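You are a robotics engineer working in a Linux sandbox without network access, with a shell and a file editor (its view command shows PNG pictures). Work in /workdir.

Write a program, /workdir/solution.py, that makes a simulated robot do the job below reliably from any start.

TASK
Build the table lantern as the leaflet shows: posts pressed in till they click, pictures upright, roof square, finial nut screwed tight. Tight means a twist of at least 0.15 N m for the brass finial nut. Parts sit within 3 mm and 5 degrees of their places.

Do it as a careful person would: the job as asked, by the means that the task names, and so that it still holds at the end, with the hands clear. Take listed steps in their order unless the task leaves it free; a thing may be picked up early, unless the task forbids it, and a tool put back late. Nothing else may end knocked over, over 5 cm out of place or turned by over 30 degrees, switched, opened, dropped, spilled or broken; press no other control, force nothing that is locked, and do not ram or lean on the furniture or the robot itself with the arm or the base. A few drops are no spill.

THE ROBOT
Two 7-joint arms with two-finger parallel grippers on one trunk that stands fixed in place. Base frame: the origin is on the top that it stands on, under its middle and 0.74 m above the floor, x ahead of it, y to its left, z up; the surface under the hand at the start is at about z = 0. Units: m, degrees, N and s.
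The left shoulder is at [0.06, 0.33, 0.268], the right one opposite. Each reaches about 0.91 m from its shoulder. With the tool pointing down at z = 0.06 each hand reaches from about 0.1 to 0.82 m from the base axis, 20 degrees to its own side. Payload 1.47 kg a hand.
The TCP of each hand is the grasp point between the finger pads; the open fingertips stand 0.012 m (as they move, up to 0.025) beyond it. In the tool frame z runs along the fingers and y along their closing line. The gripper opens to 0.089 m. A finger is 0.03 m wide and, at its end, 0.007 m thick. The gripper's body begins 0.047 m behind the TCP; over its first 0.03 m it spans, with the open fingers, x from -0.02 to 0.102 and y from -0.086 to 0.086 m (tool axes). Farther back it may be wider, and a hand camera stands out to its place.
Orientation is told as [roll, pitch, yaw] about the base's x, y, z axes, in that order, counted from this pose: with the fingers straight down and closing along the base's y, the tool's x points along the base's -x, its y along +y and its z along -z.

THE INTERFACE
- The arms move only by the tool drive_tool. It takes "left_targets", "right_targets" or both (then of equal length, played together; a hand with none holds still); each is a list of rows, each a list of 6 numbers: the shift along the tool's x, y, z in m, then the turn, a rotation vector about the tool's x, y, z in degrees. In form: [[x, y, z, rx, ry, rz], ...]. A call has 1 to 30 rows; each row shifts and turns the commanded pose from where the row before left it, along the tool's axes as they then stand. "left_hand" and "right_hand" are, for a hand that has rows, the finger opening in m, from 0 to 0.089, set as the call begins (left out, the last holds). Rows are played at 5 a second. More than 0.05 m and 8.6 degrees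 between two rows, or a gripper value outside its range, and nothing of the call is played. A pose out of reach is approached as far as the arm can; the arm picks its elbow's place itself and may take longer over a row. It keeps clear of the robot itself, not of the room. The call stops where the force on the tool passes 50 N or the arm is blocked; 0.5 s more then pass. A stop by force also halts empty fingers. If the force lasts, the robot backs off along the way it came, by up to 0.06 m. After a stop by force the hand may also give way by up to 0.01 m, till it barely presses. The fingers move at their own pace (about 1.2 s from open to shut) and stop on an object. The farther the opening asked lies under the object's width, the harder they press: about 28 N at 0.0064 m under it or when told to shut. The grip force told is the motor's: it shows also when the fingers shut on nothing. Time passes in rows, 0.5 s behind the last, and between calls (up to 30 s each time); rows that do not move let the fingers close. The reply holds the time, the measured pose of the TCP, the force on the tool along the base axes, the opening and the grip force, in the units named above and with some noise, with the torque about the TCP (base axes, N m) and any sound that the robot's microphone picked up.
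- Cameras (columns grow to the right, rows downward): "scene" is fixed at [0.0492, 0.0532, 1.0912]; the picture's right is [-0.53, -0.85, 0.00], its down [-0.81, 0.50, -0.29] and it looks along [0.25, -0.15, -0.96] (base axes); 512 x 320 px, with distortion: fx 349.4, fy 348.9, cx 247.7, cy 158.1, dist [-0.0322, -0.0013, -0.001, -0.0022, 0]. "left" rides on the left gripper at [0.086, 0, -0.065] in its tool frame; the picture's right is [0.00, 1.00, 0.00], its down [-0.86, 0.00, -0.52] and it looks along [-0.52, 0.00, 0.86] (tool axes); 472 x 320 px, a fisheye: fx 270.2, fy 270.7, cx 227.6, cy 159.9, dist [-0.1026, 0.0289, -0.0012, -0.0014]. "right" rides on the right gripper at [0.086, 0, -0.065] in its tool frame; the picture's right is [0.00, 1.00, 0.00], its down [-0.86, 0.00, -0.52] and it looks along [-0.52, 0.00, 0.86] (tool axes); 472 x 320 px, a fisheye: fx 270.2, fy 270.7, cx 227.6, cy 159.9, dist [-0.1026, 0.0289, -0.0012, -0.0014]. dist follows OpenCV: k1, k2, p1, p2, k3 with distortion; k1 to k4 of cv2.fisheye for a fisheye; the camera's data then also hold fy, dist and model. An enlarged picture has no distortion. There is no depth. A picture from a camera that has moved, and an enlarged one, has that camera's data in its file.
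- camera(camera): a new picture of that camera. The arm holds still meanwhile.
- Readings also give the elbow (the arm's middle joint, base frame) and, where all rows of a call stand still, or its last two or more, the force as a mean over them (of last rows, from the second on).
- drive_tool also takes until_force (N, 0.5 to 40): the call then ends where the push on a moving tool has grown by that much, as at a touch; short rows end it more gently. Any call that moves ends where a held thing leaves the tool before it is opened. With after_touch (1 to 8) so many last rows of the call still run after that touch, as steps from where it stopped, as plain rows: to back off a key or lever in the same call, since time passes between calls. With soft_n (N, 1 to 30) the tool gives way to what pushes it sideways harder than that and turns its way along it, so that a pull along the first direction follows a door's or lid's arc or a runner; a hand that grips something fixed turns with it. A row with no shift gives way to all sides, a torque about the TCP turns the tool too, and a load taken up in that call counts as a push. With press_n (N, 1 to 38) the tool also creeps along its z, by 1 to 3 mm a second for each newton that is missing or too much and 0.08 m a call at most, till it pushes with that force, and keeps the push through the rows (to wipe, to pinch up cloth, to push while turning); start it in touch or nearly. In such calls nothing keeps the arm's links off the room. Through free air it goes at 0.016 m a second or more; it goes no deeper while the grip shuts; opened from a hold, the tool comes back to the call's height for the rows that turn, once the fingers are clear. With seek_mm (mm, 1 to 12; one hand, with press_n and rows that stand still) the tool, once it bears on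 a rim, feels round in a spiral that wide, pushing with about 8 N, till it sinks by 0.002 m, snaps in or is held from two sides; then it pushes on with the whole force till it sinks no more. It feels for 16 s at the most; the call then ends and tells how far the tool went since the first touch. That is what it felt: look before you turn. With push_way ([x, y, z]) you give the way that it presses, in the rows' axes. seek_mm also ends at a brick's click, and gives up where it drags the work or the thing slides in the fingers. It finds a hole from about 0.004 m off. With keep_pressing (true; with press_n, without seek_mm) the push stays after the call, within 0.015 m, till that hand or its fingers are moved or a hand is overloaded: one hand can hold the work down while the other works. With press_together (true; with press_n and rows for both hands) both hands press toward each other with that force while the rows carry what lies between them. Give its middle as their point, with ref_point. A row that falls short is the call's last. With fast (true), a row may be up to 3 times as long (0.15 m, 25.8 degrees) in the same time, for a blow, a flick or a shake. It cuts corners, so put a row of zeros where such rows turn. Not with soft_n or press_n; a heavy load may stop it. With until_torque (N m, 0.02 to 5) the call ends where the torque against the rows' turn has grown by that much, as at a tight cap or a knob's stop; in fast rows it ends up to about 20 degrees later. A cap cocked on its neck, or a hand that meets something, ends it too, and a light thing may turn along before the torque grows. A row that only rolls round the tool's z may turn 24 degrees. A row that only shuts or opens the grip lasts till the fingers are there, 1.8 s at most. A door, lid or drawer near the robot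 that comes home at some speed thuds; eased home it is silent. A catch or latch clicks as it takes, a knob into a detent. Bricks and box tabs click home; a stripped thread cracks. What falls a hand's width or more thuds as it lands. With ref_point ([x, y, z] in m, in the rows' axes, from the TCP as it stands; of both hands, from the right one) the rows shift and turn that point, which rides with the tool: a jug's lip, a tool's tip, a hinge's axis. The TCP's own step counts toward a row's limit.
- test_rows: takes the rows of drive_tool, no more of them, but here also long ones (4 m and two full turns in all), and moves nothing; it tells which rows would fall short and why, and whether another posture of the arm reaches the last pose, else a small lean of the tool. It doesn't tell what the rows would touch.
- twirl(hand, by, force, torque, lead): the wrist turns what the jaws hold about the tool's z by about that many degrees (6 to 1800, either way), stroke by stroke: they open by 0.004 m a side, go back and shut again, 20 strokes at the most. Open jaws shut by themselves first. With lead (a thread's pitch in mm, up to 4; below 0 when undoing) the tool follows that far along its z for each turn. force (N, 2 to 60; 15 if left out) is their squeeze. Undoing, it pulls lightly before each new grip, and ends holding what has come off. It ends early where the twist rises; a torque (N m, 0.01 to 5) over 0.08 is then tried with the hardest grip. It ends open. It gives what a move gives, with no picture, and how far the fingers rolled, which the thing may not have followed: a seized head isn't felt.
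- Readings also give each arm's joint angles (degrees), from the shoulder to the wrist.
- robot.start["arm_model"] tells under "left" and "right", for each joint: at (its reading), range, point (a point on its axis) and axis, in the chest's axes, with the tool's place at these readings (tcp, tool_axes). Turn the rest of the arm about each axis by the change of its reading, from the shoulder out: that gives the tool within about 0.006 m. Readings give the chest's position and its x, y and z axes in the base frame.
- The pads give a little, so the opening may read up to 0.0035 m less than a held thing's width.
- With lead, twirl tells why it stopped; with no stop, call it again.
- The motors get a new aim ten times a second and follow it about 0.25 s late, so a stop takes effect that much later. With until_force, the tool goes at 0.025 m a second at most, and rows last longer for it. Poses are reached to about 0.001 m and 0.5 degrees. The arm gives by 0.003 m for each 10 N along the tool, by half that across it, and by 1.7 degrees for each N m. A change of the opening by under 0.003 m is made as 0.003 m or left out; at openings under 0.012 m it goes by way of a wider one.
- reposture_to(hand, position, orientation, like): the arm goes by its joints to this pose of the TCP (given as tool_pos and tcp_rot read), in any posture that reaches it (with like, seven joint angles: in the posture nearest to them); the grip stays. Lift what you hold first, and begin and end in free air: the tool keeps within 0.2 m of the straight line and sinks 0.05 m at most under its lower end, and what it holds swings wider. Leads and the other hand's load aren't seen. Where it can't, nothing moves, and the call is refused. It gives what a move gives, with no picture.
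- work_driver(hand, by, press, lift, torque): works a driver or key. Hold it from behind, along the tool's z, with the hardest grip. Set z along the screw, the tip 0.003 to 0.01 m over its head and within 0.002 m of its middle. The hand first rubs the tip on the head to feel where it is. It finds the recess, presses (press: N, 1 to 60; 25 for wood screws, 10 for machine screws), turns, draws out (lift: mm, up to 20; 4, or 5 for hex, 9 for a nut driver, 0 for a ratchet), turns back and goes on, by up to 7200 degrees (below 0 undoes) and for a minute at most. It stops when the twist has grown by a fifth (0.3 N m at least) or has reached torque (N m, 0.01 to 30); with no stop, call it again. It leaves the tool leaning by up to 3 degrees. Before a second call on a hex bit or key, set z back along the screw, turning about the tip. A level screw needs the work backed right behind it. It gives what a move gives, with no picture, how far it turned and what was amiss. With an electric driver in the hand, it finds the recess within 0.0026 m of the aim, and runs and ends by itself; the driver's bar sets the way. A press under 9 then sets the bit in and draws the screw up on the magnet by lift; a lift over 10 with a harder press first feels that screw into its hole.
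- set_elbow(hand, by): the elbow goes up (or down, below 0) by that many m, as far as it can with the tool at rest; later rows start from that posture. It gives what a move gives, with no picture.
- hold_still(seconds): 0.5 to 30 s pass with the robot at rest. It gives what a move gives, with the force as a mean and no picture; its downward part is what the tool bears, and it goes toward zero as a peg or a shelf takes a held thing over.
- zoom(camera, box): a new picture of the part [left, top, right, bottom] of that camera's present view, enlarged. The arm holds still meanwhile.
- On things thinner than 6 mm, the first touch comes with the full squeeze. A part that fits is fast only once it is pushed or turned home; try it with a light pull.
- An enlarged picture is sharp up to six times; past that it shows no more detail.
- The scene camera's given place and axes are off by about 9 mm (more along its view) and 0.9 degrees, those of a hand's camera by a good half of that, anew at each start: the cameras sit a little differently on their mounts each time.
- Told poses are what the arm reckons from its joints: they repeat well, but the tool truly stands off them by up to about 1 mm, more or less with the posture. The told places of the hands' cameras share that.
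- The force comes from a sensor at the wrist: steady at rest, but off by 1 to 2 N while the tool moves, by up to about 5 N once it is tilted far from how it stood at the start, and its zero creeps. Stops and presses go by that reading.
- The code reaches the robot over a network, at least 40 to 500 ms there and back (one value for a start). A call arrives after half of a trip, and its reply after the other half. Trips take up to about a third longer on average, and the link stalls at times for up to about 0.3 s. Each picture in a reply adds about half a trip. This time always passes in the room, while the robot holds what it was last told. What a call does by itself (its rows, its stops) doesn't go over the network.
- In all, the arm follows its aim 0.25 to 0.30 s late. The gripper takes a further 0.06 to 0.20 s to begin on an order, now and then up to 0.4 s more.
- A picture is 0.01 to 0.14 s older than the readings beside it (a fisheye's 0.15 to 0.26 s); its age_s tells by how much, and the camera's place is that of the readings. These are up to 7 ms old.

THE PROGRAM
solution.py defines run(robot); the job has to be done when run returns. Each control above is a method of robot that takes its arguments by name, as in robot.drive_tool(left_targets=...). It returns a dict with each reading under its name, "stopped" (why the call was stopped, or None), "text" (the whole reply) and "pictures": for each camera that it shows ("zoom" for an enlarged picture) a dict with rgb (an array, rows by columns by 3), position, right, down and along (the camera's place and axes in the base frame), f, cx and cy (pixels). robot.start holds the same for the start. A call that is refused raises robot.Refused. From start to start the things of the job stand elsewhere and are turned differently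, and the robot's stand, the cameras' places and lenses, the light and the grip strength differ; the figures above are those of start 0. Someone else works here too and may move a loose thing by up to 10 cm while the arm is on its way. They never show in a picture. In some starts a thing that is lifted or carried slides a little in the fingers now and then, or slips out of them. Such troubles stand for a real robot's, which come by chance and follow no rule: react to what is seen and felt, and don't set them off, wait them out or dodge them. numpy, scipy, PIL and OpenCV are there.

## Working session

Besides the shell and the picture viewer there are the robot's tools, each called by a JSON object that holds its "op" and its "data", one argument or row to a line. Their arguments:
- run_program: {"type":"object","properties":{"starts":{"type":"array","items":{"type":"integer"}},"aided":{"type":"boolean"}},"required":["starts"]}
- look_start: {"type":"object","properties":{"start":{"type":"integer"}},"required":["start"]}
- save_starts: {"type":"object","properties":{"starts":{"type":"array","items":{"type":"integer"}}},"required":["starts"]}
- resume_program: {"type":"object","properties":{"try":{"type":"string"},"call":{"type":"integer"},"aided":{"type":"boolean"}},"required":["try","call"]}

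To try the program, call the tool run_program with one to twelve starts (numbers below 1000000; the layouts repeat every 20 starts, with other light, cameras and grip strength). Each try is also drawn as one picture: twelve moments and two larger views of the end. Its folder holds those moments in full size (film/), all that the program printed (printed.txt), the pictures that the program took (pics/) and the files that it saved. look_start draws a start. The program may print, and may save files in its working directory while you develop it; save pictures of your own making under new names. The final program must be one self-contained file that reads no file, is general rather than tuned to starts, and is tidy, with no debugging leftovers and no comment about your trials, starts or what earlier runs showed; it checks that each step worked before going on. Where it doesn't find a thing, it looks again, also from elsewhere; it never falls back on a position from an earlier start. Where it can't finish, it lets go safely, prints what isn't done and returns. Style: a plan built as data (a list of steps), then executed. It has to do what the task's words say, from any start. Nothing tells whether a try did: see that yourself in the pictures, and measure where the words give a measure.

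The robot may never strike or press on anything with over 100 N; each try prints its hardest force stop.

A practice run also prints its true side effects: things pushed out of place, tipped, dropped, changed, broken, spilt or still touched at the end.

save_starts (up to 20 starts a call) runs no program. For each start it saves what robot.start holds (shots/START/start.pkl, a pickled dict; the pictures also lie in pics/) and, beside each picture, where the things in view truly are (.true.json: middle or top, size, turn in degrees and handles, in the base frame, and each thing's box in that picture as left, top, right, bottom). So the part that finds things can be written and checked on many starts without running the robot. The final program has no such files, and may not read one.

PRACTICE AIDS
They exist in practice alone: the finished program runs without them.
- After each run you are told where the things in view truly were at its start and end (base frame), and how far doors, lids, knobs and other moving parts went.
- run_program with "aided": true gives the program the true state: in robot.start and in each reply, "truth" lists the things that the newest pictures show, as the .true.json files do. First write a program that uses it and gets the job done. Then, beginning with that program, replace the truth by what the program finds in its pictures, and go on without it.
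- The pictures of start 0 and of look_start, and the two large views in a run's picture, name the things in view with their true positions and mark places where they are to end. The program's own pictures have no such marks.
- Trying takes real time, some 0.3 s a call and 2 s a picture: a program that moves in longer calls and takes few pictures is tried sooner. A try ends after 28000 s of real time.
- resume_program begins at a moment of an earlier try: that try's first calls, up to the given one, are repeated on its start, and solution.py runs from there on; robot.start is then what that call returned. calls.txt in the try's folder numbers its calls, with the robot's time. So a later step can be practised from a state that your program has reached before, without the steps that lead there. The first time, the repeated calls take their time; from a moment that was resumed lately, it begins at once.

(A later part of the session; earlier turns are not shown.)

{"op": "run_program", "data": {
  "starts": [80,84,88,50,51,92,93,74],
  "aided": true
}}

```text
start 80: the program ran to its end; ended at 730 s after 315 calls; force stops 0; side effects: none; picture: runs/032_start80/film.png
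truly, at the start (base frame, m): lantern base middle [0.31, -0.115, 0.015], turned -53.0 degrees; painted panel middle [0.257, -0.303, 0.076], turned -92.0 degrees; painted panel middle [0.301, -0.304, 0.076], turned -92.0 degrees; painted panel middle [0.349, -0.306, 0.076], turned -92.0 degrees; painted panel middle [0.397, -0.307, 0.076], turned -92.0 degrees; brass candle socket middle [0.498, -0.036, 0.017], turned 4.0 degrees; battery candle middle [0.488, 0.114, 0.04], turned -23.0 degrees; lantern top frame middle [0.193, -0.49, 0.036], turned -171.0 degrees; lantern roof middle [0.457, -0.538, 0.022], turned -109.0 degrees; lantern post middle [0.37, 0.244, 0.092], turned -79.0 degrees; lantern post middle [0.379, 0.195, 0.092], turned -79.0 degrees; lantern post middle [0.389, 0.146, 0.092], turned -79.0 degrees; lantern post middle [0.399, 0.097, 0.092], turned -79.0 degrees; brass finial nut middle [0.212, 0.21, 0.015], turned -138.0 degrees; panel holder middle [0.327, -0.305, 0.015], turned -92.0 degrees; leaflet middle [0.654, -0.1, 0.133], turned -90.0 degrees
truly, at the end (base frame, m): lantern base middle [0.311, -0.115, 0.015], turned -53.0 degrees; painted panel middle [0.271, -0.145, 0.1], turned -52.0 degrees; painted panel middle [0.281, -0.075, 0.1], turned -142.0 degrees; painted panel middle [0.341, -0.154, 0.1], turned -142.0 degrees; painted panel middle [0.35, -0.084, 0.1], turned -52.0 degrees; brass candle socket middle [0.31, -0.115, 0.031], turned -4.0 degrees; battery candle middle [0.311, -0.115, 0.059], turned -16.0 degrees; lantern top frame middle [0.311, -0.115, 0.206], turned -52.0 degrees; lantern roof middle [0.31, -0.115, 0.208], turned -52.0 degrees; lantern post middle [0.32, -0.045, 0.1], turned -142.0 degrees; lantern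 post middle [0.24, -0.106, 0.1], turned -142.0 degrees; lantern post middle [0.381, -0.124, 0.1], turned -142.0 degrees; lantern post middle [0.301, -0.185, 0.1], turned -142.0 degrees; brass finial nut middle [0.311, -0.115, 0.245], turned -179.0 degrees
The lantern is built.
cpu 43

start 84: the program ran to its end; ended at 732 s after 308 calls; force stops 0; side effects: none; picture: runs/032_start84/film.png
truly, at the start (base frame, m): lantern base middle [0.221, -0.143, 0.015], turned 86.0 degrees; painted panel middle [0.279, -0.298, 0.076], turned -89.0 degrees; painted panel middle [0.323, -0.297, 0.076], turned -89.0 degrees; painted panel middle [0.371, -0.296, 0.076], turned -89.0 degrees; painted panel middle [0.419, -0.295, 0.076], turned -89.0 degrees; brass candle socket middle [0.407, 0.002, 0.017], turned 75.0 degrees; battery candle middle [0.176, 0.155, 0.04], turned 156.0 degrees; lantern top frame middle [0.329, -0.454, 0.036], turned -64.0 degrees; lantern roof middle [0.586, -0.539, 0.022], turned 150.0 degrees; lantern post middle [0.338, 0.224, 0.092], turned -71.0 degrees; lantern post middle [0.354, 0.177, 0.092], turned -71.0 degrees; lantern post middle [0.371, 0.13, 0.092], turned -71.0 degrees; lantern post middle [0.387, 0.082, 0.092], turned -71.0 degrees; brass finial nut middle [0.478, -0.045, 0.015], turned -167.0 degrees; post holder middle [0.363, 0.153, 0.011], turned -71.0 degrees; panel holder middle [0.349, -0.296, 0.015], turned -89.0 degrees
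truly, at the end (base frame, m): lantern base middle [0.221, -0.143, 0.015], turned 86.0 degrees; painted panel middle [0.218, -0.193, 0.1], turned -4.0 degrees; painted panel middle [0.171, -0.14, 0.1], turned -94.0 degrees; painted panel middle [0.271, -0.146, 0.1], turned -94.0 degrees; painted panel middle [0.224, -0.094, 0.1], turned -4.0 degrees; brass candle socket middle [0.222, -0.143, 0.031], turned 101.0 degrees; battery candle middle [0.222, -0.143, 0.059], turned 137.0 degrees; lantern top frame middle [0.221, -0.143, 0.206], turned -3.0 degrees; lantern roof middle [0.222, -0.143, 0.208], turned -3.0 degrees; lantern post middle [0.174, -0.09, 0.1], turned -94.0 degrees; lantern post middle [0.168, -0.19, 0.1], turned -4.0 degrees; lantern post middle [0.274, -0.096, 0.1], turned -94.0 degrees; lantern post middle [0.268, -0.196, 0.1], turned -94.0 degrees; brass finial nut middle [0.221, -0.143, 0.245], turned -170.0 degrees
The lantern is built.
cpu 43

start 88: the program ran to its end; ended at 659 s after 297 calls; force stops 0; side effects: none; picture: runs/032_start88/film.png
truly, at the start (base frame, m): lantern base middle [0.324, -0.195, 0.015], turned -75.0 degrees; painted panel middle [0.251, -0.398, 0.076], turned -88.0 degrees; painted panel middle [0.295, -0.396, 0.076], turned -88.0 degrees; painted panel middle [0.343, -0.395, 0.076], turned -88.0 degrees; painted panel middle [0.391, -0.393, 0.076], turned -88.0 degrees; brass candle socket middle [0.117, -0.054, 0.017], turned -178.0 degrees; battery candle middle [0.2, 0.004, 0.04], turned -14.0 degrees; lantern top frame middle [0.073, -0.477, 0.036], turned -179.0 degrees; lantern roof middle [0.445, -0.587, 0.022], turned -135.0 degrees; lantern post middle [0.387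, 0.128, 0.092], turned -110.0 degrees; lantern post middle [0.37, 0.081, 0.092], turned -110.0 degrees; lantern post middle [0.352, 0.034, 0.092], turned -110.0 degrees; lantern post middle [0.335, -0.013, 0.092], turned -110.0 degrees; brass finial nut middle [0.142, -0.111, 0.015], turned 130.0 degrees; post holder middle [0.361, 0.057, 0.011], turned -110.0 degrees; panel holder middle [0.321, -0.395, 0.015], turned -88.0 degrees
truly, at the end (base frame, m): lantern base middle [0.324, -0.195, 0.015], turned -75.0 degrees; painted panel middle [0.276, -0.209, 0.1], turned -74.0 degrees; painted panel middle [0.338, -0.244, 0.1], turned 15.0 degrees; painted panel middle [0.312, -0.147, 0.1], turned 15.0 degrees; painted panel middle [0.373, -0.182, 0.1], turned -75.0 degrees; brass candle socket middle [0.325, -0.195, 0.031], turned 123.0 degrees; battery candle middle [0.325, -0.194, 0.059], turned -58.0 degrees; lantern top frame middle [0.324, -0.195, 0.206], turned -74.0 degrees; lantern roof middle [0.325, -0.195, 0.208], turned 15.0 degrees; lantern post middle [0.386, -0.23, 0.1], turned -164.0 degrees; lantern post middle [0.289, -0.257, 0.1], turned -164.0 degrees; lantern post middle [0.263, -0.16, 0.1], turned -74.0 degrees; lantern post middle [0.36, -0.134, 0.1], turned -164.0 degrees; brass finial nut middle [0.324, -0.195, 0.245], turned 70.0 degrees; panel holder middle [0.321, -0.395, 0.015], turned -88.0 degrees; red tape gun middle [0.184, 0.784, 0.029], turned 10.0 degrees
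The lantern is built.
cpu 41

start 50: the program ran to its end; ended at 643 s after 295 calls; force stops 0; side effects: none; picture: runs/032_start50/film.png
truly, at the start (base frame, m): lantern base middle [0.301, -0.116, 0.015], turned -89.0 degrees; painted panel middle [0.208, -0.272, 0.076], turned -91.0 degrees; painted panel middle [0.252, -0.273, 0.076], turned -91.0 degrees; painted panel middle [0.3, -0.273, 0.076], turned -91.0 degrees; painted panel middle [0.348, -0.274, 0.076], turned -91.0 degrees; brass candle socket middle [0.467, -0.22, 0.017], turned -175.0 degrees; battery candle middle [0.452, -0.122, 0.04], turned 9.0 degrees; lantern top frame middle [0.157, -0.522, 0.036], turned 76.0 degrees; lantern roof middle [0.456, -0.562, 0.022], turned 116.0 degrees; lantern post middle [0.43, 0.095, 0.092], turned -90.0 degrees; lantern post middle [0.43, 0.045, 0.092], turned -90.0 degrees; lantern post middle [0.43, -0.005, 0.092], turned -90.0 degrees; lantern post middle [0.43, -0.055, 0.092], turned -90.0 degrees; brass finial nut middle [0.288, 0.023, 0.015], turned 47.0 degrees; panel holder middle [0.278, -0.273, 0.015], turned -91.0 degrees; post holder middle [0.43, 0.02, 0.011], turned -90.0 degrees
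truly, at the end (base frame, m): lantern base middle [0.301, -0.116, 0.015], turned -89.0 degrees; painted panel middle [0.3, -0.066, 0.1], turned 1.0 degrees; painted panel middle [0.352, -0.115, 0.1], turned -89.0 degrees; painted panel middle [0.252, -0.117, 0.1], turned -89.0 degrees; painted panel middle [0.302, -0.166, 0.1], turned 1.0 degrees; brass candle socket middle [0.302, -0.116, 0.031], turned -159.0 degrees; battery candle middle [0.302, -0.117, 0.059], turned 25.0 degrees; lantern top frame middle [0.301, -0.116, 0.206], turned -178.0 degrees; lantern roof middle [0.301, -0.115, 0.208], turned -178.0 degrees; lantern post middle [0.35, -0.065, 0.1], turned -89.0 degrees; lantern post middle [0.352, -0.165, 0.1], turned -89.0 degrees; lantern post middle [0.252, -0.167, 0.1], turned -179.0 degrees; lantern post middle [0.25, -0.067, 0.1], turned -89.0 degrees; brass finial nut middle [0.301, -0.116, 0.245], turned 16.0 degrees; red tape gun middle [0.284, 0.784, 0.029], turned 10.0 degrees
The lantern is built.
cpu 43

start 51: the program ran to its end; ended at 852 s after 378 calls; force stops 0; side effects: none; picture: runs/032_start51/film.png
truly, at the start (base frame, m): lantern base middle [0.386, -0.054, 0.015], turned -122.0 degrees; painted panel middle [0.298, -0.233, 0.076], turned -118.0 degrees; painted panel middle [0.337, -0.254, 0.076], turned -118.0 degrees; painted panel middle [0.379, -0.277, 0.076], turned -118.0 degrees; painted panel middle [0.421, -0.3, 0.076], turned -118.0 degrees; brass candle socket middle [0.289, 0.191, 0.017], turned -25.0 degrees; battery candle middle [0.238, 0.104, 0.04], turned -165.0 degrees; lantern top frame middle [0.159, -0.469, 0.036], turned 92.0 degrees; lantern roof middle [0.653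, -0.41, 0.022], turned -107.0 degrees; lantern post middle [0.4, 0.263, 0.092], turned -83.0 degrees; lantern post middle [0.406, 0.214, 0.092], turned -83.0 degrees; lantern post middle [0.412, 0.164, 0.092], turned -83.0 degrees; lantern post middle [0.418, 0.114, 0.092], turned -83.0 degrees; brass finial nut middle [0.167, 0.151, 0.015], turned 1.0 degrees; leaflet middle [0.648, -0.075, 0.133], turned -88.0 degrees; post holder middle [0.409, 0.189, 0.011], turned -83.0 degrees
truly, at the end (base frame, m): lantern base middle [0.386, -0.054, 0.015], turned -122.0 degrees; painted panel middle [0.413, -0.012, 0.1], turned -33.0 degrees; painted panel middle [0.429, -0.081, 0.1], turned -123.0 degrees; painted panel middle [0.345, -0.027, 0.1], turned -122.0 degrees; painted panel middle [0.36, -0.096, 0.1], turned -32.0 degrees; brass candle socket middle [0.387, -0.054, 0.031], turned -132.0 degrees; battery candle middle [0.387, -0.054, 0.059], turned 163.0 degrees; lantern top frame middle [0.386, -0.054, 0.206], turned 148.0 degrees; lantern roof middle [0.387, -0.053, 0.208], turned -32.0 degrees; lantern post middle [0.317, -0.069, 0.1], turned 148.0 degrees; lantern post middle [0.371, 0.015, 0.1], turned -122.0 degrees; lantern post middle [0.455, -0.039, 0.1], turned -32.0 degrees; lantern post middle [0.402, -0.123, 0.1], turned -123.0 degrees; brass finial nut middle [0.386, -0.054, 0.245], turned 6.0 degrees
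post 4: the post 4 does not go in
finial nut: the right hand did not get where it was sent
The lantern is built.
cpu 46

start 92: the program ran to its end; ended at 803 s after 333 calls; force stops 0; side effects: none; picture: runs/032_start92/film.png
truly, at the start (base frame, m): lantern base middle [0.273, -0.189, 0.015], turned 68.0 degrees; painted panel middle [0.252, -0.411, 0.076], turned -75.0 degrees; painted panel middle [0.295, -0.4, 0.076], turned -75.0 degrees; painted panel middle [0.341, -0.387, 0.076], turned -75.0 degrees; painted panel middle [0.387, -0.375, 0.076], turned -75.0 degrees; brass candle socket middle [0.102, -0.014, 0.017], turned -153.0 degrees; battery candle middle [0.318, 0.146, 0.04], turned 57.0 degrees; lantern top frame middle [0.111, -0.564, 0.036], turned -58.0 degrees; lantern roof middle [0.389, -0.627, 0.022], turned -142.0 degrees; lantern post middle [0.448, 0.081, 0.092], turned -90.0 degrees; lantern post middle [0.449, 0.031, 0.092], turned -90.0 degrees; lantern post middle [0.449, -0.019, 0.092], turned -90.0 degrees; lantern post middle [0.449, -0.069, 0.092], turned -90.0 degrees; brass finial nut middle [0.264, -0.036, 0.015], turned 27.0 degrees; leaflet middle [0.617, -0.205, 0.133], turned -88.0 degrees; post holder middle [0.449, 0.006, 0.011], turned -90.0 degrees
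truly, at the end (base frame, m): lantern base middle [0.273, -0.189, 0.015], turned 68.0 degrees; painted panel middle [0.227, -0.171, 0.1], turned 68.0 degrees; painted panel middle [0.254, -0.236, 0.1], turned -22.0 degrees; painted panel middle [0.319, -0.208, 0.1], turned 68.0 degrees; painted panel middle [0.291, -0.143, 0.1], turned -22.0 degrees; brass candle socket middle [0.273, -0.189, 0.031], turned 156.0 degrees; battery candle middle [0.274, -0.189, 0.059], turned 35.0 degrees; lantern top frame middle [0.273, -0.19, 0.206], turned 68.0 degrees; lantern roof middle [0.272, -0.19, 0.208], turned -23.0 degrees; lantern post middle [0.338, -0.162, 0.1], turned -112.0 degrees; lantern post middle [0.3, -0.254, 0.1], turned -111.0 degrees; lantern post middle [0.208, -0.217, 0.1], turned -22.0 degrees; lantern post middle [0.245, -0.124, 0.1], turned -112.0 degrees; brass finial nut middle [0.273, -0.19, 0.245], turned -15.0 degrees; red tape gun middle [0.284, 0.784, 0.029], turned 10.0 degrees; panel holder middle [0.32, -0.393, 0.015], turned -75.0 degrees
socket: the socket is not where it was
The lantern is built.
cpu 57

start 93: the program ran to its end; ended at 773 s after 350 calls; force stops 0; side effects: none; picture: runs/032_start93/film.png
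truly, at the start (base frame, m): lantern base middle [0.226, -0.057, 0.015], turned -175.0 degrees; painted panel middle [0.217, -0.273, 0.076], turned -81.0 degrees; painted panel middle [0.26, -0.266, 0.076], turned -81.0 degrees; painted panel middle [0.308, -0.259, 0.076], turned -81.0 degrees; painted panel middle [0.355, -0.252, 0.076], turned -81.0 degrees; brass candle socket middle [0.296, 0.298, 0.017], turned 127.0 degrees; battery candle middle [0.424, -0.066, 0.04], turned -119.0 degrees; lantern top frame middle [0.254, -0.456, 0.036], turned -114.0 degrees; lantern roof middle [0.528, -0.526, 0.022], turned 114.0 degrees; lantern post middle [0.39, 0.182, 0.092], turned -96.0 degrees; lantern post middle [0.385, 0.133, 0.092], turned -96.0 degrees; lantern post middle [0.38, 0.083, 0.092], turned -96.0 degrees; lantern post middle [0.375, 0.033, 0.092], turned -96.0 degrees; brass finial nut middle [0.217, 0.069, 0.015], turned -38.0 degrees; leaflet middle [0.593, -0.154, 0.133], turned -93.0 degrees; post holder middle [0.383, 0.108, 0.011], turned -96.0 degrees
truly, at the end (base frame, m): lantern base middle [0.226, -0.057, 0.015], turned -175.0 degrees; painted panel middle [0.222, -0.006, 0.1], turned 5.0 degrees; painted panel middle [0.177, -0.062, 0.1], turned -85.0 degrees; painted panel middle [0.231, -0.106, 0.1], turned 5.0 degrees; painted panel middle [0.276, -0.051, 0.1], turned -84.0 degrees; brass candle socket middle [0.226, -0.057, 0.031], turned 76.0 degrees; battery candle middle [0.226, -0.058, 0.059], turned -144.0 degrees; lantern top frame middle [0.226, -0.057, 0.206], turned 6.0 degrees; lantern roof middle [0.227, -0.057, 0.208], turned -174.0 degrees; lantern post middle [0.172, -0.012, 0.1], turned -175.0 degrees; lantern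 post middle [0.271, -0.002, 0.1], turned -175.0 degrees; lantern post middle [0.281, -0.102, 0.1], turned -84.0 degrees; lantern post middle [0.181, -0.111, 0.1], turned -85.0 degrees; brass finial nut middle [0.226, -0.057, 0.245], turned -66.0 degrees; red tape gun middle [0.234, 0.834, 0.029], turned 10.0 degrees
socket: the fingers did not close on the socket
The lantern is built.
cpu 62

start 74: the program ran to its end; ended at 886 s after 410 calls; force stops 0; side effects: none; picture: runs/032_start74/film.png
truly, at the start (base frame, m): lantern base middle [0.452, -0.005, 0.015], turned 178.0 degrees; painted panel middle [0.284, -0.16, 0.076], turned -109.0 degrees; painted panel middle [0.325, -0.174, 0.076], turned -109.0 degrees; painted panel middle [0.371, -0.19, 0.076], turned -109.0 degrees; painted panel middle [0.416, -0.206, 0.076], turned -109.0 degrees; brass candle socket middle [0.28, -0.045, 0.017], turned 81.0 degrees; battery candle middle [0.479, 0.199, 0.04], turned 133.0 degrees; lantern top frame middle [0.21, -0.386, 0.036], turned -109.0 degrees; lantern roof middle [0.584, -0.394, 0.022], turned 124.0 degrees; lantern post middle [0.33, 0.285, 0.092], turned -93.0 degrees; lantern post middle [0.327, 0.235, 0.092], turned -93.0 degrees; lantern post middle [0.324, 0.185, 0.092], turned -93.0 degrees; lantern post middle [0.321, 0.135, 0.092], turned -93.0 degrees; brass finial nut middle [0.297, 0.372, 0.015], turned -176.0 degrees; leaflet middle [0.654, 0.0, 0.133], turned -90.0 degrees; panel holder middle [0.35, -0.183, 0.015], turned -109.0 degrees
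truly, at the end (base frame, m): lantern base middle [0.452, -0.005, 0.015], turned 178.0 degrees; painted panel middle [0.454, 0.045, 0.1], turned -2.0 degrees; painted panel middle [0.403, -0.003, 0.1], turned -92.0 degrees; painted panel middle [0.451, -0.055, 0.1], turned 178.0 degrees; painted panel middle [0.503, -0.006, 0.1], turned -92.0 degrees; battery candle middle [0.451, -0.006, 0.059], turned 126.0 degrees; lantern top frame middle [0.452, -0.005, 0.206], turned -91.0 degrees; lantern roof middle [0.453, -0.005, 0.208], turned 178.0 degrees; lantern post middle [0.504, 0.043, 0.1], turned -92.0 degrees; lantern post middle [0.501, -0.056, 0.1], turned -92.0 degrees; lantern post middle [0.401, -0.053, 0.1], turned -92.0 degrees; lantern post middle [0.404, 0.047, 0.1], turned -92.0 degrees; brass finial nut middle [0.452, -0.005, 0.245], turned 113.0 degrees
top frame: the right hand lost its load
roof: the right hand lost its load
The lantern is built.
cpu 99
```

```bash
cd /workdir; awk '/STEP post 4/,/STEP panel 1/' runs/032_start51/dev.txt | cut -c1-260 | head -70; echo ......; awk '/STEP finial/,/cpu/' runs/032_start51/dev.txt | cut -c1-330 | head -60
```

```text
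STEP post 4
  #144 297s set_e l0 by=0.3 p=[370.7,13.2,250.5] r=[0.1,0.1,58.3] F=[-0.1,-0.2,0.2] T=[0.05,-0.01,-0.02] o=40.4 g=0.1 J=[12,-7,32,119,4,66,-79] left hand out of reach,approached as far as the arm can: row 1
    chose left [398.9 263.0 142.0 | [0. 0.] yaw 97.0] pen 0 polar [  0.35 108.14] room 96.3 cost 25.7
  #146 300s drive l11 left_hand=0.04 p=[398.7,263.4,250.4] r=[0.2,0.0,96.9] F=[0.3,-0.1,0.2] T=[0.03,0.03,-0.01] o=40.4 g=0.1 J=[-2,-26,12,137,5,68,-77] 
    fit 147 POST [401.5 263.6 8.0 | [0. 0.] yaw 97.1] d=[ 0.2 -2.6  0. ] [0.  0.  0.1] score 0.80 n 99
  #148 302s drive l3  p=[401.6,263.5,210.0] r=[0.3,0.0,96.9] F=[0.4,-0.1,0.6] T=[0.02,0.05,0.0] o=40.4 g=0.2 J=[-4,-23,14,142,6,61,-77] 
  #149 306s drive l4 until_force=6 p=[401.2,264.0,141.4] r=[0.0,0.1,97.3] F=[0.2,-0.4,0.1] T=[0.07,0.03,0.0] o=40.4 g=0.0 J=[-4,-17,15,149,6,47,-76] 
  #150 308s drive l2 left_hand=0.0 p=[401.5,263.9,141.7] r=[-0.1,0.2,97.4] F=[0.6,-0.5,0.7] T=[0.07,0.09,-0.01] o=17.9 g=26.2 J=[-4,-17,15,149,6,47,-76] 
  #151 309s drive l4  p=[401.2,263.5,172.1] r=[-0.1,0.2,97.4] F=[0.1,0.1,0.0] T=[0.01,0.02,-0.01] o=17.9 g=26.2 J=[-3,-20,14,146,6,53,-77] 
  #153 315s drive l24  p=[319.5,-71.0,197.9] r=[0.0,-0.1,58.2] F=[0.0,-0.2,0.1] T=[0.04,0.0,-0.01] o=17.9 g=25.9 J=[19,4,39,118,-3,59,-62] 
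    fit 154 POST [319.7 -73.2 64.8 | [0.  0.6] yaw 58.2] d=[-0.2 -1.3  8.6] [-0.   0.7  0. ] score 0.76 n 94
    in hand moved [ 1.7 -0.7 -0.7] [0. 0. 0.]
    fit 155 BASE+SOCK+CAND+POST [387.9 -54.5 -0.0 | [0. 0.] yaw -121.9] d=[-0.5 -0.7 -0. ] [ 0.   0.  -0.1] score 0.80 n 166
  #156 318s drive l3  p=[319.3,-67.7,168.3] r=[0.0,-0.1,58.2] F=[0.0,-0.1,-0.1] T=[0.03,-0.01,0.0] o=17.9 g=26.3 J=[19,6,39,121,-5,54,-61] 
  #157 319s drive l10 until_force=4 p=[319.1,-67.0,163.6] r=[0.1,-0.2,58.2] F=[0.0,0.2,0.6] T=[0.06,0.06,0.0] o=17.9 g=26.2 J=[19,7,39,122,-5,53,-61] stopped in row 3 (left hand): FORCE
    touch [1.4 1.3 14.5 | [ 0.1 -0.2] yaw 0.1]
  #158 321s drive l9 until_force=9 p=[319.7,-68.2,163.5] r=[0.2,-0.2,58.3] F=[0.0,0.2,0.6] T=[0.0,0.03,-0.01] o=17.9 g=25.8 J=[19,7,39,121,-6,54,-61] stopped in row 3 (left hand): FORCE
    touch [0.7 0.4 14.4 | [ 0.2 -0.2] yaw 0.2]
  #159 322s drive l2  p=[320.5,-68.4,166.6] r=[0.2,-0.2,58.3] F=[0.3,-0.5,0.0] T=[0.08,0.04,-0.01] o=17.9 g=25.9 J=[19,7,39,121,-5,54,-61] 
  #160 323s drive l10 until_force=4 p=[320.3,-68.5,163.5] r=[0.3,-0.3,58.3] F=[0.0,0.3,0.9] T=[0.05,0.08,-0.01] o=17.9 g=25.8 J=[19,7,39,121,-6,54,-61] stopped in row 3 (left hand): FORCE
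    touch [1.0 -0.0 14.4 | [ 0.3 -0.3] yaw 0.2]
  #161 325s drive l2  p=[319.3,-67.7,166.0] r=[0.2,-0.3,58.2] F=[0.0,0.1,-0.2] T=[0.0,0.0,0.0] o=17.9 g=25.4 J=[19,7,39,121,-5,54,-61] 
  #162 326s drive l10 until_force=4 p=[318.7,-68.2,163.4] r=[0.3,-0.2,58.2] F=[-0.3,0.1,0.7] T=[0.03,0.05,0.0] o=17.9 g=25.5 J=[19,7,39,122,-6,54,-61] stopped in row 3 (left hand): FORCE
    touch [0.2 1.5 14.3 | [ 0.3 -0.2] yaw 0.1]
  #163 327s drive l2  p=[319.4,-69.3,166.2] r=[0.2,-0.2,58.2] F=[0.1,-0.2,-0.1] T=[0.04,0.02,-0.01] o=17.9 g=26.2 J=[19,7,39,121,-6,54,-61] 
  #164 329s drive l10 until_force=4 p=[319.6,-69.1,163.4] r=[0.3,-0.2,58.3] F=[-0.1,0.0,0.7] T=[0.06,0.07,0.0] o=17.9 g=26.1 J=[20,7,39,121,-6,54,-60] stopped in row 3 (left hand): FORCE
    touch [-0.1 0.3 14.3 | [ 0.3 -0.2] yaw 0.2]
  #165 330s drive l2  p=[320.3,-67.6,166.5] r=[0.2,-0.2,58.2] F=[0.1,0.0,0.0] T=[0.01,0.02,0.0] o=17.9 g=25.9 J=[19,7,38,121,-5,54,-61] 
  #166 331s drive l10 until_force=4 p=[320.2,-67.2,163.1] r=[0.2,-0.2,58.2] F=[-0.2,-0.2,0.7] T=[0.07,0.04,0.0] o=17.9 g=25.4 J=[19,7,38,122,-6,54,-61] stopped in row 3 (left hand): FORCE
    touch [1.8 0.5 14.0 | [ 0.2 -0.2] yaw 0.1]
  #167 333s drive l2  p=[318.6,-69.2,166.5] r=[-0.1,-0.1,58.1] F=[0.0,0.1,-0.3] T=[0.0,0.0,-0.01] o=17.9 g=26.2 J=[19,6,39,122,-5,54,-61] 
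  #168 334s drive l10 until_force=4 p=[318.5,-69.3,163.2] r=[0.0,-0.1,58.1] F=[-0.1,0.4,0.8] T=[0.03,0.09,-0.01] o=17.9 g=25.3 J=[20,7,39,122,-6,53,-61] stopped in row 3 (left hand): FORCE
    touch [-1.1 0.4 14.1 | [-0.  -0.1] yaw 0.0]
  #169 335s drive l2  p=[321.3,-68.1,166.3] r=[-0.1,-0.1,58.1] F=[0.1,0.0,0.2] T=[0.0,0.01,0.0] o=17.9 g=25.5 J=[19,7,38,121,-5,54,-61] 
  #170 337s drive l10 until_force=4 p=[321.5,-68.4,163.1] r=[0.0,-0.1,58.1] F=[-0.5,0.5,2.5] T=[0.12,0.15,0.0] o=17.9 g=26.0 J=[19,7,38,121,-6,53,-61] stopped in row 3 (left hand): FORCE
    touch [1.3 -1.7 14.0 | [-0.  -0.1] yaw 0.0]
  #171 338s drive l2  p=[321.0,-66.7,166.0] r=[-0.1,-0.1,58.0] F=[0.3,-0.2,0.2] T=[0.04,0.03,-0.01] o=17.9 g=25.8 J=[19,6,38,122,-5,53,-62] 
  #172 339s drive l10 until_force=4 p=[321.1,-66.8,163.0] r=[0.0,-0.1,58.0] F=[-0.3,0.4,1.2] T=[0.02,0.03,0.0] o=17.9 g=25.7 J=[19,7,38,122,-5,53,-61] stopped in row 3 (left hand): FORCE
    touch [2.4 -0.5 13.9 | [-0.  -0.1] yaw -0.1]
  #173 341s drive l2  p=[319.8,-66.3,165.9] r=[-0.1,-0.1,58.0] F=[0.3,0.0,0.2] T=[0.02,0.05,-0.01] o=17.9 g=25.4 J=[19,6,38,122,-5,53,-62] 
  #174 342s drive l10 until_force=4 p=[319.9,-66.1,162.8] r=[0.0,-0.1,58.0] F=[0.1,0.3,0.7] T=[0.04,0.06,0.0] o=17.9 g=26.6 J=[19,6,38,122,-5,53,-61] stopped in row 3 (left hand): FORCE
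    touch [2.4 0.9 13.7 | [-0.  -0.1] yaw -0.1]
  #175 343s drive l2  p=[318.4,-66.7,165.5] r=[-0.1,-0.1,58.0] F=[0.1,0.0,0.1] T=[0.02,0.01,-0.01] o=17.9 g=25.9 J=[19,6,38,122,-5,53,-61] 
  #176 345s drive l10 until_force=4 p=[318.6,-66.9,162.9] r=[-0.1,-0.1,58.0] F=[-0.1,0.1,0.9] T=[0.03,0.03,0.0] o=17.9 g=25.9 J=[19,6,38,122,-5,53,-61] stopped in row 3 (left hand): FORCE
    touch [1.0 1.4 13.8 | [-0.1 -0.1] yaw -0.1]
  #177 346s drive l2  p=[317.2,-67.5,165.5] r=[-0.1,-0.1,58.0] F=[0.0,0.2,0.0] T=[-0.01,0.0,0.0] o=17.9 g=26.0 J=[19,6,39,122,-5,53,-61] 
  #178 347s drive l10 until_force=4 p=[317.7,-67.7,163.0] r=[0.0,-0.1,58.0] F=[0.0,0.3,0.8] T=[0.04,0.05,-0.01] o=17.9 g=26.2 J=[20,6,38,122,-5,53,-61] stopped in row 3 (left hand): FORCE
    touch [-0.1 1.9 13.9 | [-0.  -0.1] yaw -0.1]
  #179 349s drive l2  p=[317.3,-69.2,165.9] r=[-0.1,-0.1,58.0] F=[0.0,-0.1,0.0] T=[0.02,-0.01,0.01] o=17.9 g=26.0 J=[20,6,39,122,-5,53,-61] 
  #180 350s drive l10 until_force=4 p=[317.3,-69.0,162.6] r=[-0.1,-0.1,58.1] F=[-0.2,0.0,0.7] T=[0.04,0.01,0.0] o=17.9 g=26.1 J=[20,7,38,122,-5,53,-61] stopped in row 3 (left hand): FORCE
    touch [-1.5 1.4 13.5 | [-0.1 -0.1] yaw 0.0]
  #181 351s drive l2  p=[319.2,-70.7,165.5] r=[-0.1,-0.1,58.1] F=[0.2,-0.1,-0.3] T=[0.03,0.02,0.0] o=17.9 g=25.7 J=[20,7,38,121,-6,53,-61] 
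  #182 353s drive l10 until_force=4 p=[318.6,-70.5,162.5] r=[0.0,0.0,58.0] F=[0.0,0.2,0.9] T=[-0.02,0.07,0.0] o=17.9 g=25.4 J=[20,7,38,122,-6,53,-61] stopped in row 3 (left hand): FORCE
    touch [-2.3 -0.3 13.5 | [0. 0.] yaw -0.1]
  #183 354s drive l2  p=[319.9,-70.7,165.4] r=[-0.1,-0.1,58.1] F=[0.1,0.0,0.0] T=[0.0,0.01,-0.01] o=17.9 g=25.1 J=[20,7,38,121,-6,53,-61] 
  #184 355s drive l10 until_force=4 p=[319.6,-71.1,162.3] r=[0.0,-0.1,58.1] F=[-0.4,0.4,0.9] T=[0.01,0.04,0.0] o=17.9 g=26.0 J=[20,7,38,121,-6,53,-61] stopped in row 3 (left hand): FORCE
    touch [-2.0 -1.5 13.2 | [-0.  -0.1] yaw 0.0]
  #185 357s drive l2  p=[321.3,-70.0,165.5] r=[-0.1,-0.1,58.0] F=[0.1,0.2,0.0] T=[-0.01,0.02,-0.01] o=17.9 g=26.0 J=[20,7,38,121,-6,54,-61] 
  #186 358s drive l10 until_force=4 p=[321.4,-69.3,162.5] r=[0.0,-0.1,58.1] F=[-0.2,0.0,0.1] T=[0.01,-0.03,0.0] o=17.9 g=25.1 J=[20,7,38,121,-6,53,-61] stopped in row 3 (left hand): FORCE
    touch [0.5 -2.1 13.4 | [-0.  -0.1] yaw 0.0]
post 4: the post 4 does not go in
=== state r186 at call 186
  #187 360s hold_ l0 seconds=1.5 p=[321.4,-69.4,162.5] r=[0.0,-0.1,58.0] F=[-0.4,0.4,0.1] T=[0.03,0.04,0.0] o=17.9 g=25.7 J=[20,7,38,121,-6,53,-61] 
  #188 362s drive l4  p=[321.7,-69.5,192.8] r=[0.2,0.1,58.0] F=[0.1,0.1,0.0] T=[0.0,0.01,0.0] o=17.9 g=26.1 J=[19,5,38,119,-3,58,-63] 
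  #190 368s drive l25  p=[321.4,-70.5,198.2] r=[-0.2,0.2,-32.1] F=[0.1,0.1,0.3] T=[0.0,0.0,-0.01] o=17.9 g=26.0 J=[20,4,37,118,-3,59,-153] 
    fit 191 POST [322.1 -73.1 65.9 | [-0.2 -1.6] yaw -32.1] d=[ 0.3 -0.7  8.7] [-0.  -1.8 -0. ] score 0.72 n 94
    in hand moved [-4.5 -0.4 -0.7] [0. 0. 0.]
    fit 192 BASE+SOCK+CAND+POST [386.4 -54.3 -0.0 | [0. 0.] yaw -122.0] d=[ 0.6 -1.4 -0. ] [ 0.   0.  -0.1] score 0.70 n 169
  #193 371s drive l4  p=[316.5,-68.3,168.7] r=[-0.2,0.2,-32.1] F=[0.3,-0.2,0.3] T=[0.04,0.05,0.0] o=17.9 g=26.1 J=[21,6,37,122,-4,54,-152] 
  #194 373s drive l11 until_force=4 p=[316.4,-68.3,149.9] r=[-0.3,0.1,-32.1] F=[0.6,-0.7,0.9] T=[-0.02,-0.03,0.0] o=17.9 g=26.2 J=[21,8,37,123,-6,51,-151] stopped in row 7 (left hand): FORCE
......
STEP finial nut
  #320 613s set_e r0 by=0.3 p=[386.9,-51.9,310.4] r=[0.1,0.0,-122.4] F=[0.3,0.0,0.0] T=[-0.02,0.05,-0.02] o=55.3 g=0.0 J=[8,-11,30,114,6,76,-22] right hand out of reach,approached as far as the arm can: row 1
  #321 615s drive r2 right_hand=0.05 p=[386.9,-51.9,310.4] r=[0.1,0.0,-122.4] F=[0.2,0.0,0.0] T=[-0.01,0.03,-0.02] o=50.4 g=0.0 J=[8,-11,30,114,6,76,-22] 
  #322 test: right hand would fall short: row 11, 12, 13, 14 (row 11: the arm would meet the other arm; short by 0.021 m and 0.0 degrees; another posture of the arm reaches the last pose)
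  #323 616s set_e r0 by=0.3 p=[386.9,-51.9,310.4] r=[0.1,0.0,-122.4] F=[0.2,0.0,0.0] T=[-0.01,0.03,-0.02] o=50.4 g=0.1 J=[8,-11,30,114,6,76,-22] right hand out of reach,approached as far as the arm can: row 1
    chose right [166.7 150.0 31.0 | [ 0. 15.] yaw -90.0] pen 0.014 polar [  0.49 167.46] room 1023.8 cost 39.0
  #325 621s drive r17 right_hand=0.05 p=[166.0,130.5,105.8] r=[-0.2,15.1,-90.0] F=[1.4,0.6,-0.7] T=[-0.06,0.2,0.04] o=50.4 g=0.0 J=[26,6,49,140,-2,22,-14] 
    fit 326 NUT [166.7 151.6 0.0 | [0. 0.] yaw 0.0] d=[-0.1  1.7  0. ] [0. 0. 0.] score 0.84 n 55
  #327 623s drive r3  p=[165.4,142.1,67.0] r=[-0.2,15.0,-90.0] F=[1.3,0.6,-0.6] T=[-0.08,0.19,0.05] o=50.4 g=0.1 J=[35,15,39,138,-18,16,-2] 
  #328 625s drive r2 until_force=6 p=[166.6,151.7,31.3] r=[-0.2,15.1,-90.1] F=[1.2,0.7,-0.5] T=[-0.09,0.18,0.03] o=50.4 g=0.0 J=[43,22,30,135,-27,12,5] 
  #329 627s drive r2 right_hand=0.0 p=[166.4,151.5,31.3] r=[-0.2,15.1,-90.1] F=[1.5,0.9,-0.5] T=[-0.1,0.17,0.02] o=26.0 g=26.1 J=[43,22,30,136,-27,12,5] 
  #330 629s drive r4  p=[166.7,151.9,61.5] r=[-0.2,15.1,-90.1] F=[1.2,0.8,-1.3] T=[-0.1,0.19,0.03] o=26.0 g=26.0 J=[38,18,37,136,-20,16,1] 
  #331 test: right hand would fall short: row 2, 3 (row 2: the arm would meet the other arm; short by 0.028 m and 0.0 degrees; another posture of the arm reaches the last pose)
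  #332 test: right hand would fall short: row 2, 3 (row 2: the arm would meet the other arm; short by 0.028 m and 0.0 degrees; another posture of the arm reaches the last pose)
  #333 test: right hand would fall short: row 2, 3 (row 2: the arm would meet the other arm; short by 0.028 m and 0.0 degrees; another posture of the arm reaches the last pose)
  #334 test: right hand would fall short: row 2, 3 (row 2: the arm would meet the other arm; short by 0.028 m and 0.0 degrees; another posture of the arm reaches the last pose)
  #335 test: right hand would fall short: row 2, 3 (row 2: the arm would meet the other arm; short by 0.028 m and 0.0 degrees; another posture of the arm reaches the last pose)
  #336 test: right hand would fall short: row 2, 3 (row 2: the arm would meet the other arm; short by 0.028 m and 0.0 degrees; another posture of the arm reaches the last pose)
  #337 test: right hand would fall short: row 2, 3 (row 2: the arm would meet the other arm; short by 0.084 m and 0.0 degrees; another posture of the arm reaches the last pose)
  #338 test: right hand would fall short: row 2, 3 (row 2: the arm would meet the other arm; short by 0.028 m and 0.0 degrees; another posture of the arm reaches the last pose)
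  #339 test: right hand would fall short: row 2, 3 (row 2: the arm would meet the other arm; short by 0.056 m and 0.0 degrees; another posture of the arm reaches the last pose)
  #340 test: right hand would fall short: row 2, 3 (row 2: the arm would meet the other arm; short by 0.028 m and 0.0 degrees; another posture of the arm reaches the last pose)
  #341 test: right hand would fall short: row 2, 3 (row 2: the arm would meet the other arm; short by 0.056 m and 0.0 degrees; another posture of the arm reaches the last pose)
  #342 test: right hand would fall short: row 2, 3 (row 2: the arm would meet the other arm; short by 0.028 m and 0.0 degrees; another posture of the arm reaches the last pose)
  #343 636s drive r21  p=[166.2,151.6,141.5] r=[-0.2,15.1,-90.1] F=[1.2,0.8,-1.1] T=[-0.11,0.17,0.03] o=26.0 g=25.8 J=[26,4,50,134,1,28,-14] right hand out of reach,approached as far as the arm can: row 4 (row 4: the arm would meet the other arm; short by 0.027 m and 0.0 degrees)
finial nut: the right hand did not get where it was sent
=== state r343 at call 343
  #344 638s hold_ r0 seconds=1.5 p=[166.1,151.5,141.2] r=[-0.2,15.1,-90.1] F=[1.0,0.9,-1.2] T=[-0.11,0.15,0.02] o=26.0 g=25.6 J=[26,4,50,134,1,28,-14] 
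  #345 639s drive r30  p=[166.1,151.5,141.2] r=[-0.2,15.1,-90.1] F=[1.2,0.8,-1.2] T=[-0.09,0.18,0.04] o=26.0 g=25.8 J=[26,4,50,134,1,28,-14] right hand out of reach,approached as far as the arm can: row 1 (row 1: the arm would meet the other arm; short by 0.027 m and 0.0 degrees)
  #346 642s drive r3 until_force=6 p=[157.6,112.4,181.5] r=[-0.1,15.1,-90.0] F=[1.2,0.9,-1.4] T=[-0.1,0.18,0.03] o=26.0 g=26.4 J=[26,-14,50,139,23,38,-31] 
  #347 649s drive r30  p=[296.9,-566.8,378.3] r=[0.1,0.5,147.5] F=[0.5,0.0,-0.3] T=[-0.01,0.08,-0.02] o=26.0 g=26.1 J=[-31,-28,-10,118,-5,89,-7] 
  #348 650s drive r2  p=[272.1,-582.7,380.7] r=[-0.1,0.3,142.3] F=[0.6,0.0,-0.6] T=[0.0,0.1,-0.02] o=26.0 g=26.1 J=[-33,-29,-12,118,-6,90,-6] 
  #349 652s drive r4  p=[272.6,-582.7,410.1] r=[-0.1,0.2,142.4] F=[0.6,-0.2,-0.8] T=[0.01,0.1,-0.01] o=26.0 g=25.8 J=[-33,-27,-12,112,-5,94,-6] 
  #351 658s drive r22  p=[385.6,-51.1,308.5] r=[0.1,-0.1,-77.2] F=[0.1,0.0,-0.5] T=[0.0,0.03,-0.02] o=25.6 g=25.7 J=[16,-11,22,114,4,76,-66] 
    fit 352 NUT [386.8 -58.3 278.9 | [  0.1 -15.1] yaw -77.2] d=[-0.6 -0.5  8.8] [-0.  0. -0.] score 0.78 n 37
    in hand moved [ 0.8 -0.3 -0.6] [-0. -0.  0.]
    fit 353 BASE+SOCK+CAND+POST+PANE+FRAM+ROOF [386.3 -51.4 -0.0 | [0. 0.] yaw -122.5] d=[-0.  -0.1 -0. ] [ 0.   0.  -0.1] score 0.82 n 104
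  #354 662s drive r6  p=[386.4,-52.2,302.8] r=[0.0,14.9,-77.2] F=[0.9,0.5,-1.0] T=[-0.06,0.14,0.02] o=25.6 g=25.6 J=[16,-15,15,122,19,69,-78] 
  #355 663s drive r3  p=[385.9,-51.8,278.6] r=[-0.1,14.9,-77.2] F=[0.9,0.3,-1.1] T=[-0.03,0.14,0.02] o=25.6 g=25.9 J=[16,-14,16,125,20,65,-79] 
  #356 665s drive r10 until_force=4 p=[386.6,-52.2,272.9] r=[-0.1,14.8,-77.3] F=[0.4,-0.2,-0.6] T=[-0.14,0.2,0.03] o=25.6 g=25.8 J=[17,-14,16,126,20,64,-79] stopped in row 3 (right hand): FORCE
    touch [-0.2 -0.2 12.4 | [-0.2  0.1] yaw 0.2]
  #357 666s drive r9 until_force=9 p=[386.4,-52.2,271.2] r=[-0.1,14.7,-77.3] F=[0.9,-0.2,-3.9] T=[-0.16,0.18,0.02] o=25.6 g=26.2 J=[17,-14,16,126,20,64,-79] stopped in row 3 (right hand): FORCE
    touch [-0.4 -0.2 10.7 | [-0.3  0.1] yaw 0.2]
  #358 668s drive r2  p=[387.4,-52.0,276.1] r=[0.0,14.9,-77.3] F=[1.2,0.4,-1.4] T=[-0.03,0.18,0.03] o=25.6 g=26.2 J=[17,-14,16,125,20,65,-79] 
  #359 669s drive r9 until_force=4 p=[387.3,-52.2,272.7] r=[-0.1,14.8,-77.3] F=[-0.1,-0.3,-0.1] T=[-0.11,0.17,0.02] o=25.6 g=26.0 J=[17,-14,16,126,20,64,-79] stopped in row 3 (right hand): FORCE
    touch [0.5 -0.4 12.2 | [-0.2  0.1] yaw 0.2]
  #360 670s drive r2  p=[385.2,-51.2,276.0] r=[0.0,14.9,-77.3] F=[1.0,0.7,-1.0] T=[-0.08,0.14,0.02] o=25.6 g=25.8 J=[17,-14,16,126,20,65,-79] 
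  #361 672s drive r9 until_force=4 p=[385.9,-50.7,273.4] r=[0.0,14.9,-77.2] F=[0.5,0.3,-0.3] T=[-0.05,0.14,0.02] o=25.6 g=25.6 J=[17,-14,16,126,20,64,-79] stopped in row 3 (right hand): FORCE
    touch [-0.5 1.5 12.9 | [-0.1  0. ] yaw 0.3]
  #362 673s drive r2  p=[387.3,-52.7,276.7] r=[0.0,14.9,-77.3] F=[1.0,0.4,-1.1] T=[-0.04,0.14,0.02] o=25.6 g=26.1 J=[17,-14,15,125,20,65,-79] 
  #363 674s drive r10 until_force=4 p=[386.9,-53.0,267.3] r=[-0.1,14.9,-77.3] F=[0.5,0.0,-0.2] T=[-0.06,0.19,0.02] o=25.6 g=25.8 J=[17,-14,15,126,20,64,-79] stopped in row 5 (right hand): FORCE
    touch [-0.1 -1.0 6.8 | [-0.1  0.1] yaw 0.2]
  #364 676s drive r2 right_hand=0.05 p=[386.9,-53.0,267.3] r=[-0.1,14.9,-77.3] F=[1.0,0.6,-0.5] T=[-0.06,0.15,0.02] o=50.1 g=0.1 J=[17,-14,15,126,20,64,-79] 
  #365 678s drive r6  p=[386.5,-52.8,349.4] r=[-0.1,14.9,-77.3] F=[0.8,0.6,-0.6] T=[-0.06,0.12,0.01] o=50.1 g=0.1 J=[16,-15,14,114,18,76,-76] 
    chose right [386.5 -52.3 264.8 | [-0.1 -0. ] yaw -32.3] pen 0 polar [ 0.43 72.65] room 0.6 cost 23.6
  #367 682s drive r10 right_hand=0.05 p=[386.5,-52.1,341.7] r=[0.1,0.0,-32.5] F=[0.5,0.0,0.2] T=[-0.01,0.08,-0.01] o=50.1 g=0.0 J=[22,-10,17,109,3,81,-110] 
    fit 368 NUT [385.8 -53.5 236.8 | [-0.1  0.1] yaw 12.7] d=[-0.9 -0.9 -0. ] [-0. -0.  0.] score 0.92 n 53
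  #369 684s drive r3  p=[385.5,-53.0,301.6] r=[0.1,0.0,-32.5] F=[0.4,0.2,0.2] T=[-0.04,0.07,-0.01] o=50.1 g=0.0 J=[22,-11,17,116,3,74,-110] 
  #370 686s drive r2 until_force=6 p=[385.9,-52.9,264.8] r=[0.2,0.0,-32.5] F=[0.4,0.1,0.3] T=[-0.02,0.06,-0.01] o=50.1 g=0.0 J=[22,-10,17,121,3,68,-110] 
  #371 688s drive r2 right_hand=0.0 p=[385.9,-53.0,264.5] r=[0.2,0.0,-32.5] F=[0.5,0.4,0.4] T=[-0.02,0.05,-0.01] o=25.6 g=25.7 J=[22,-10,17,121,3,68,-110] 
```

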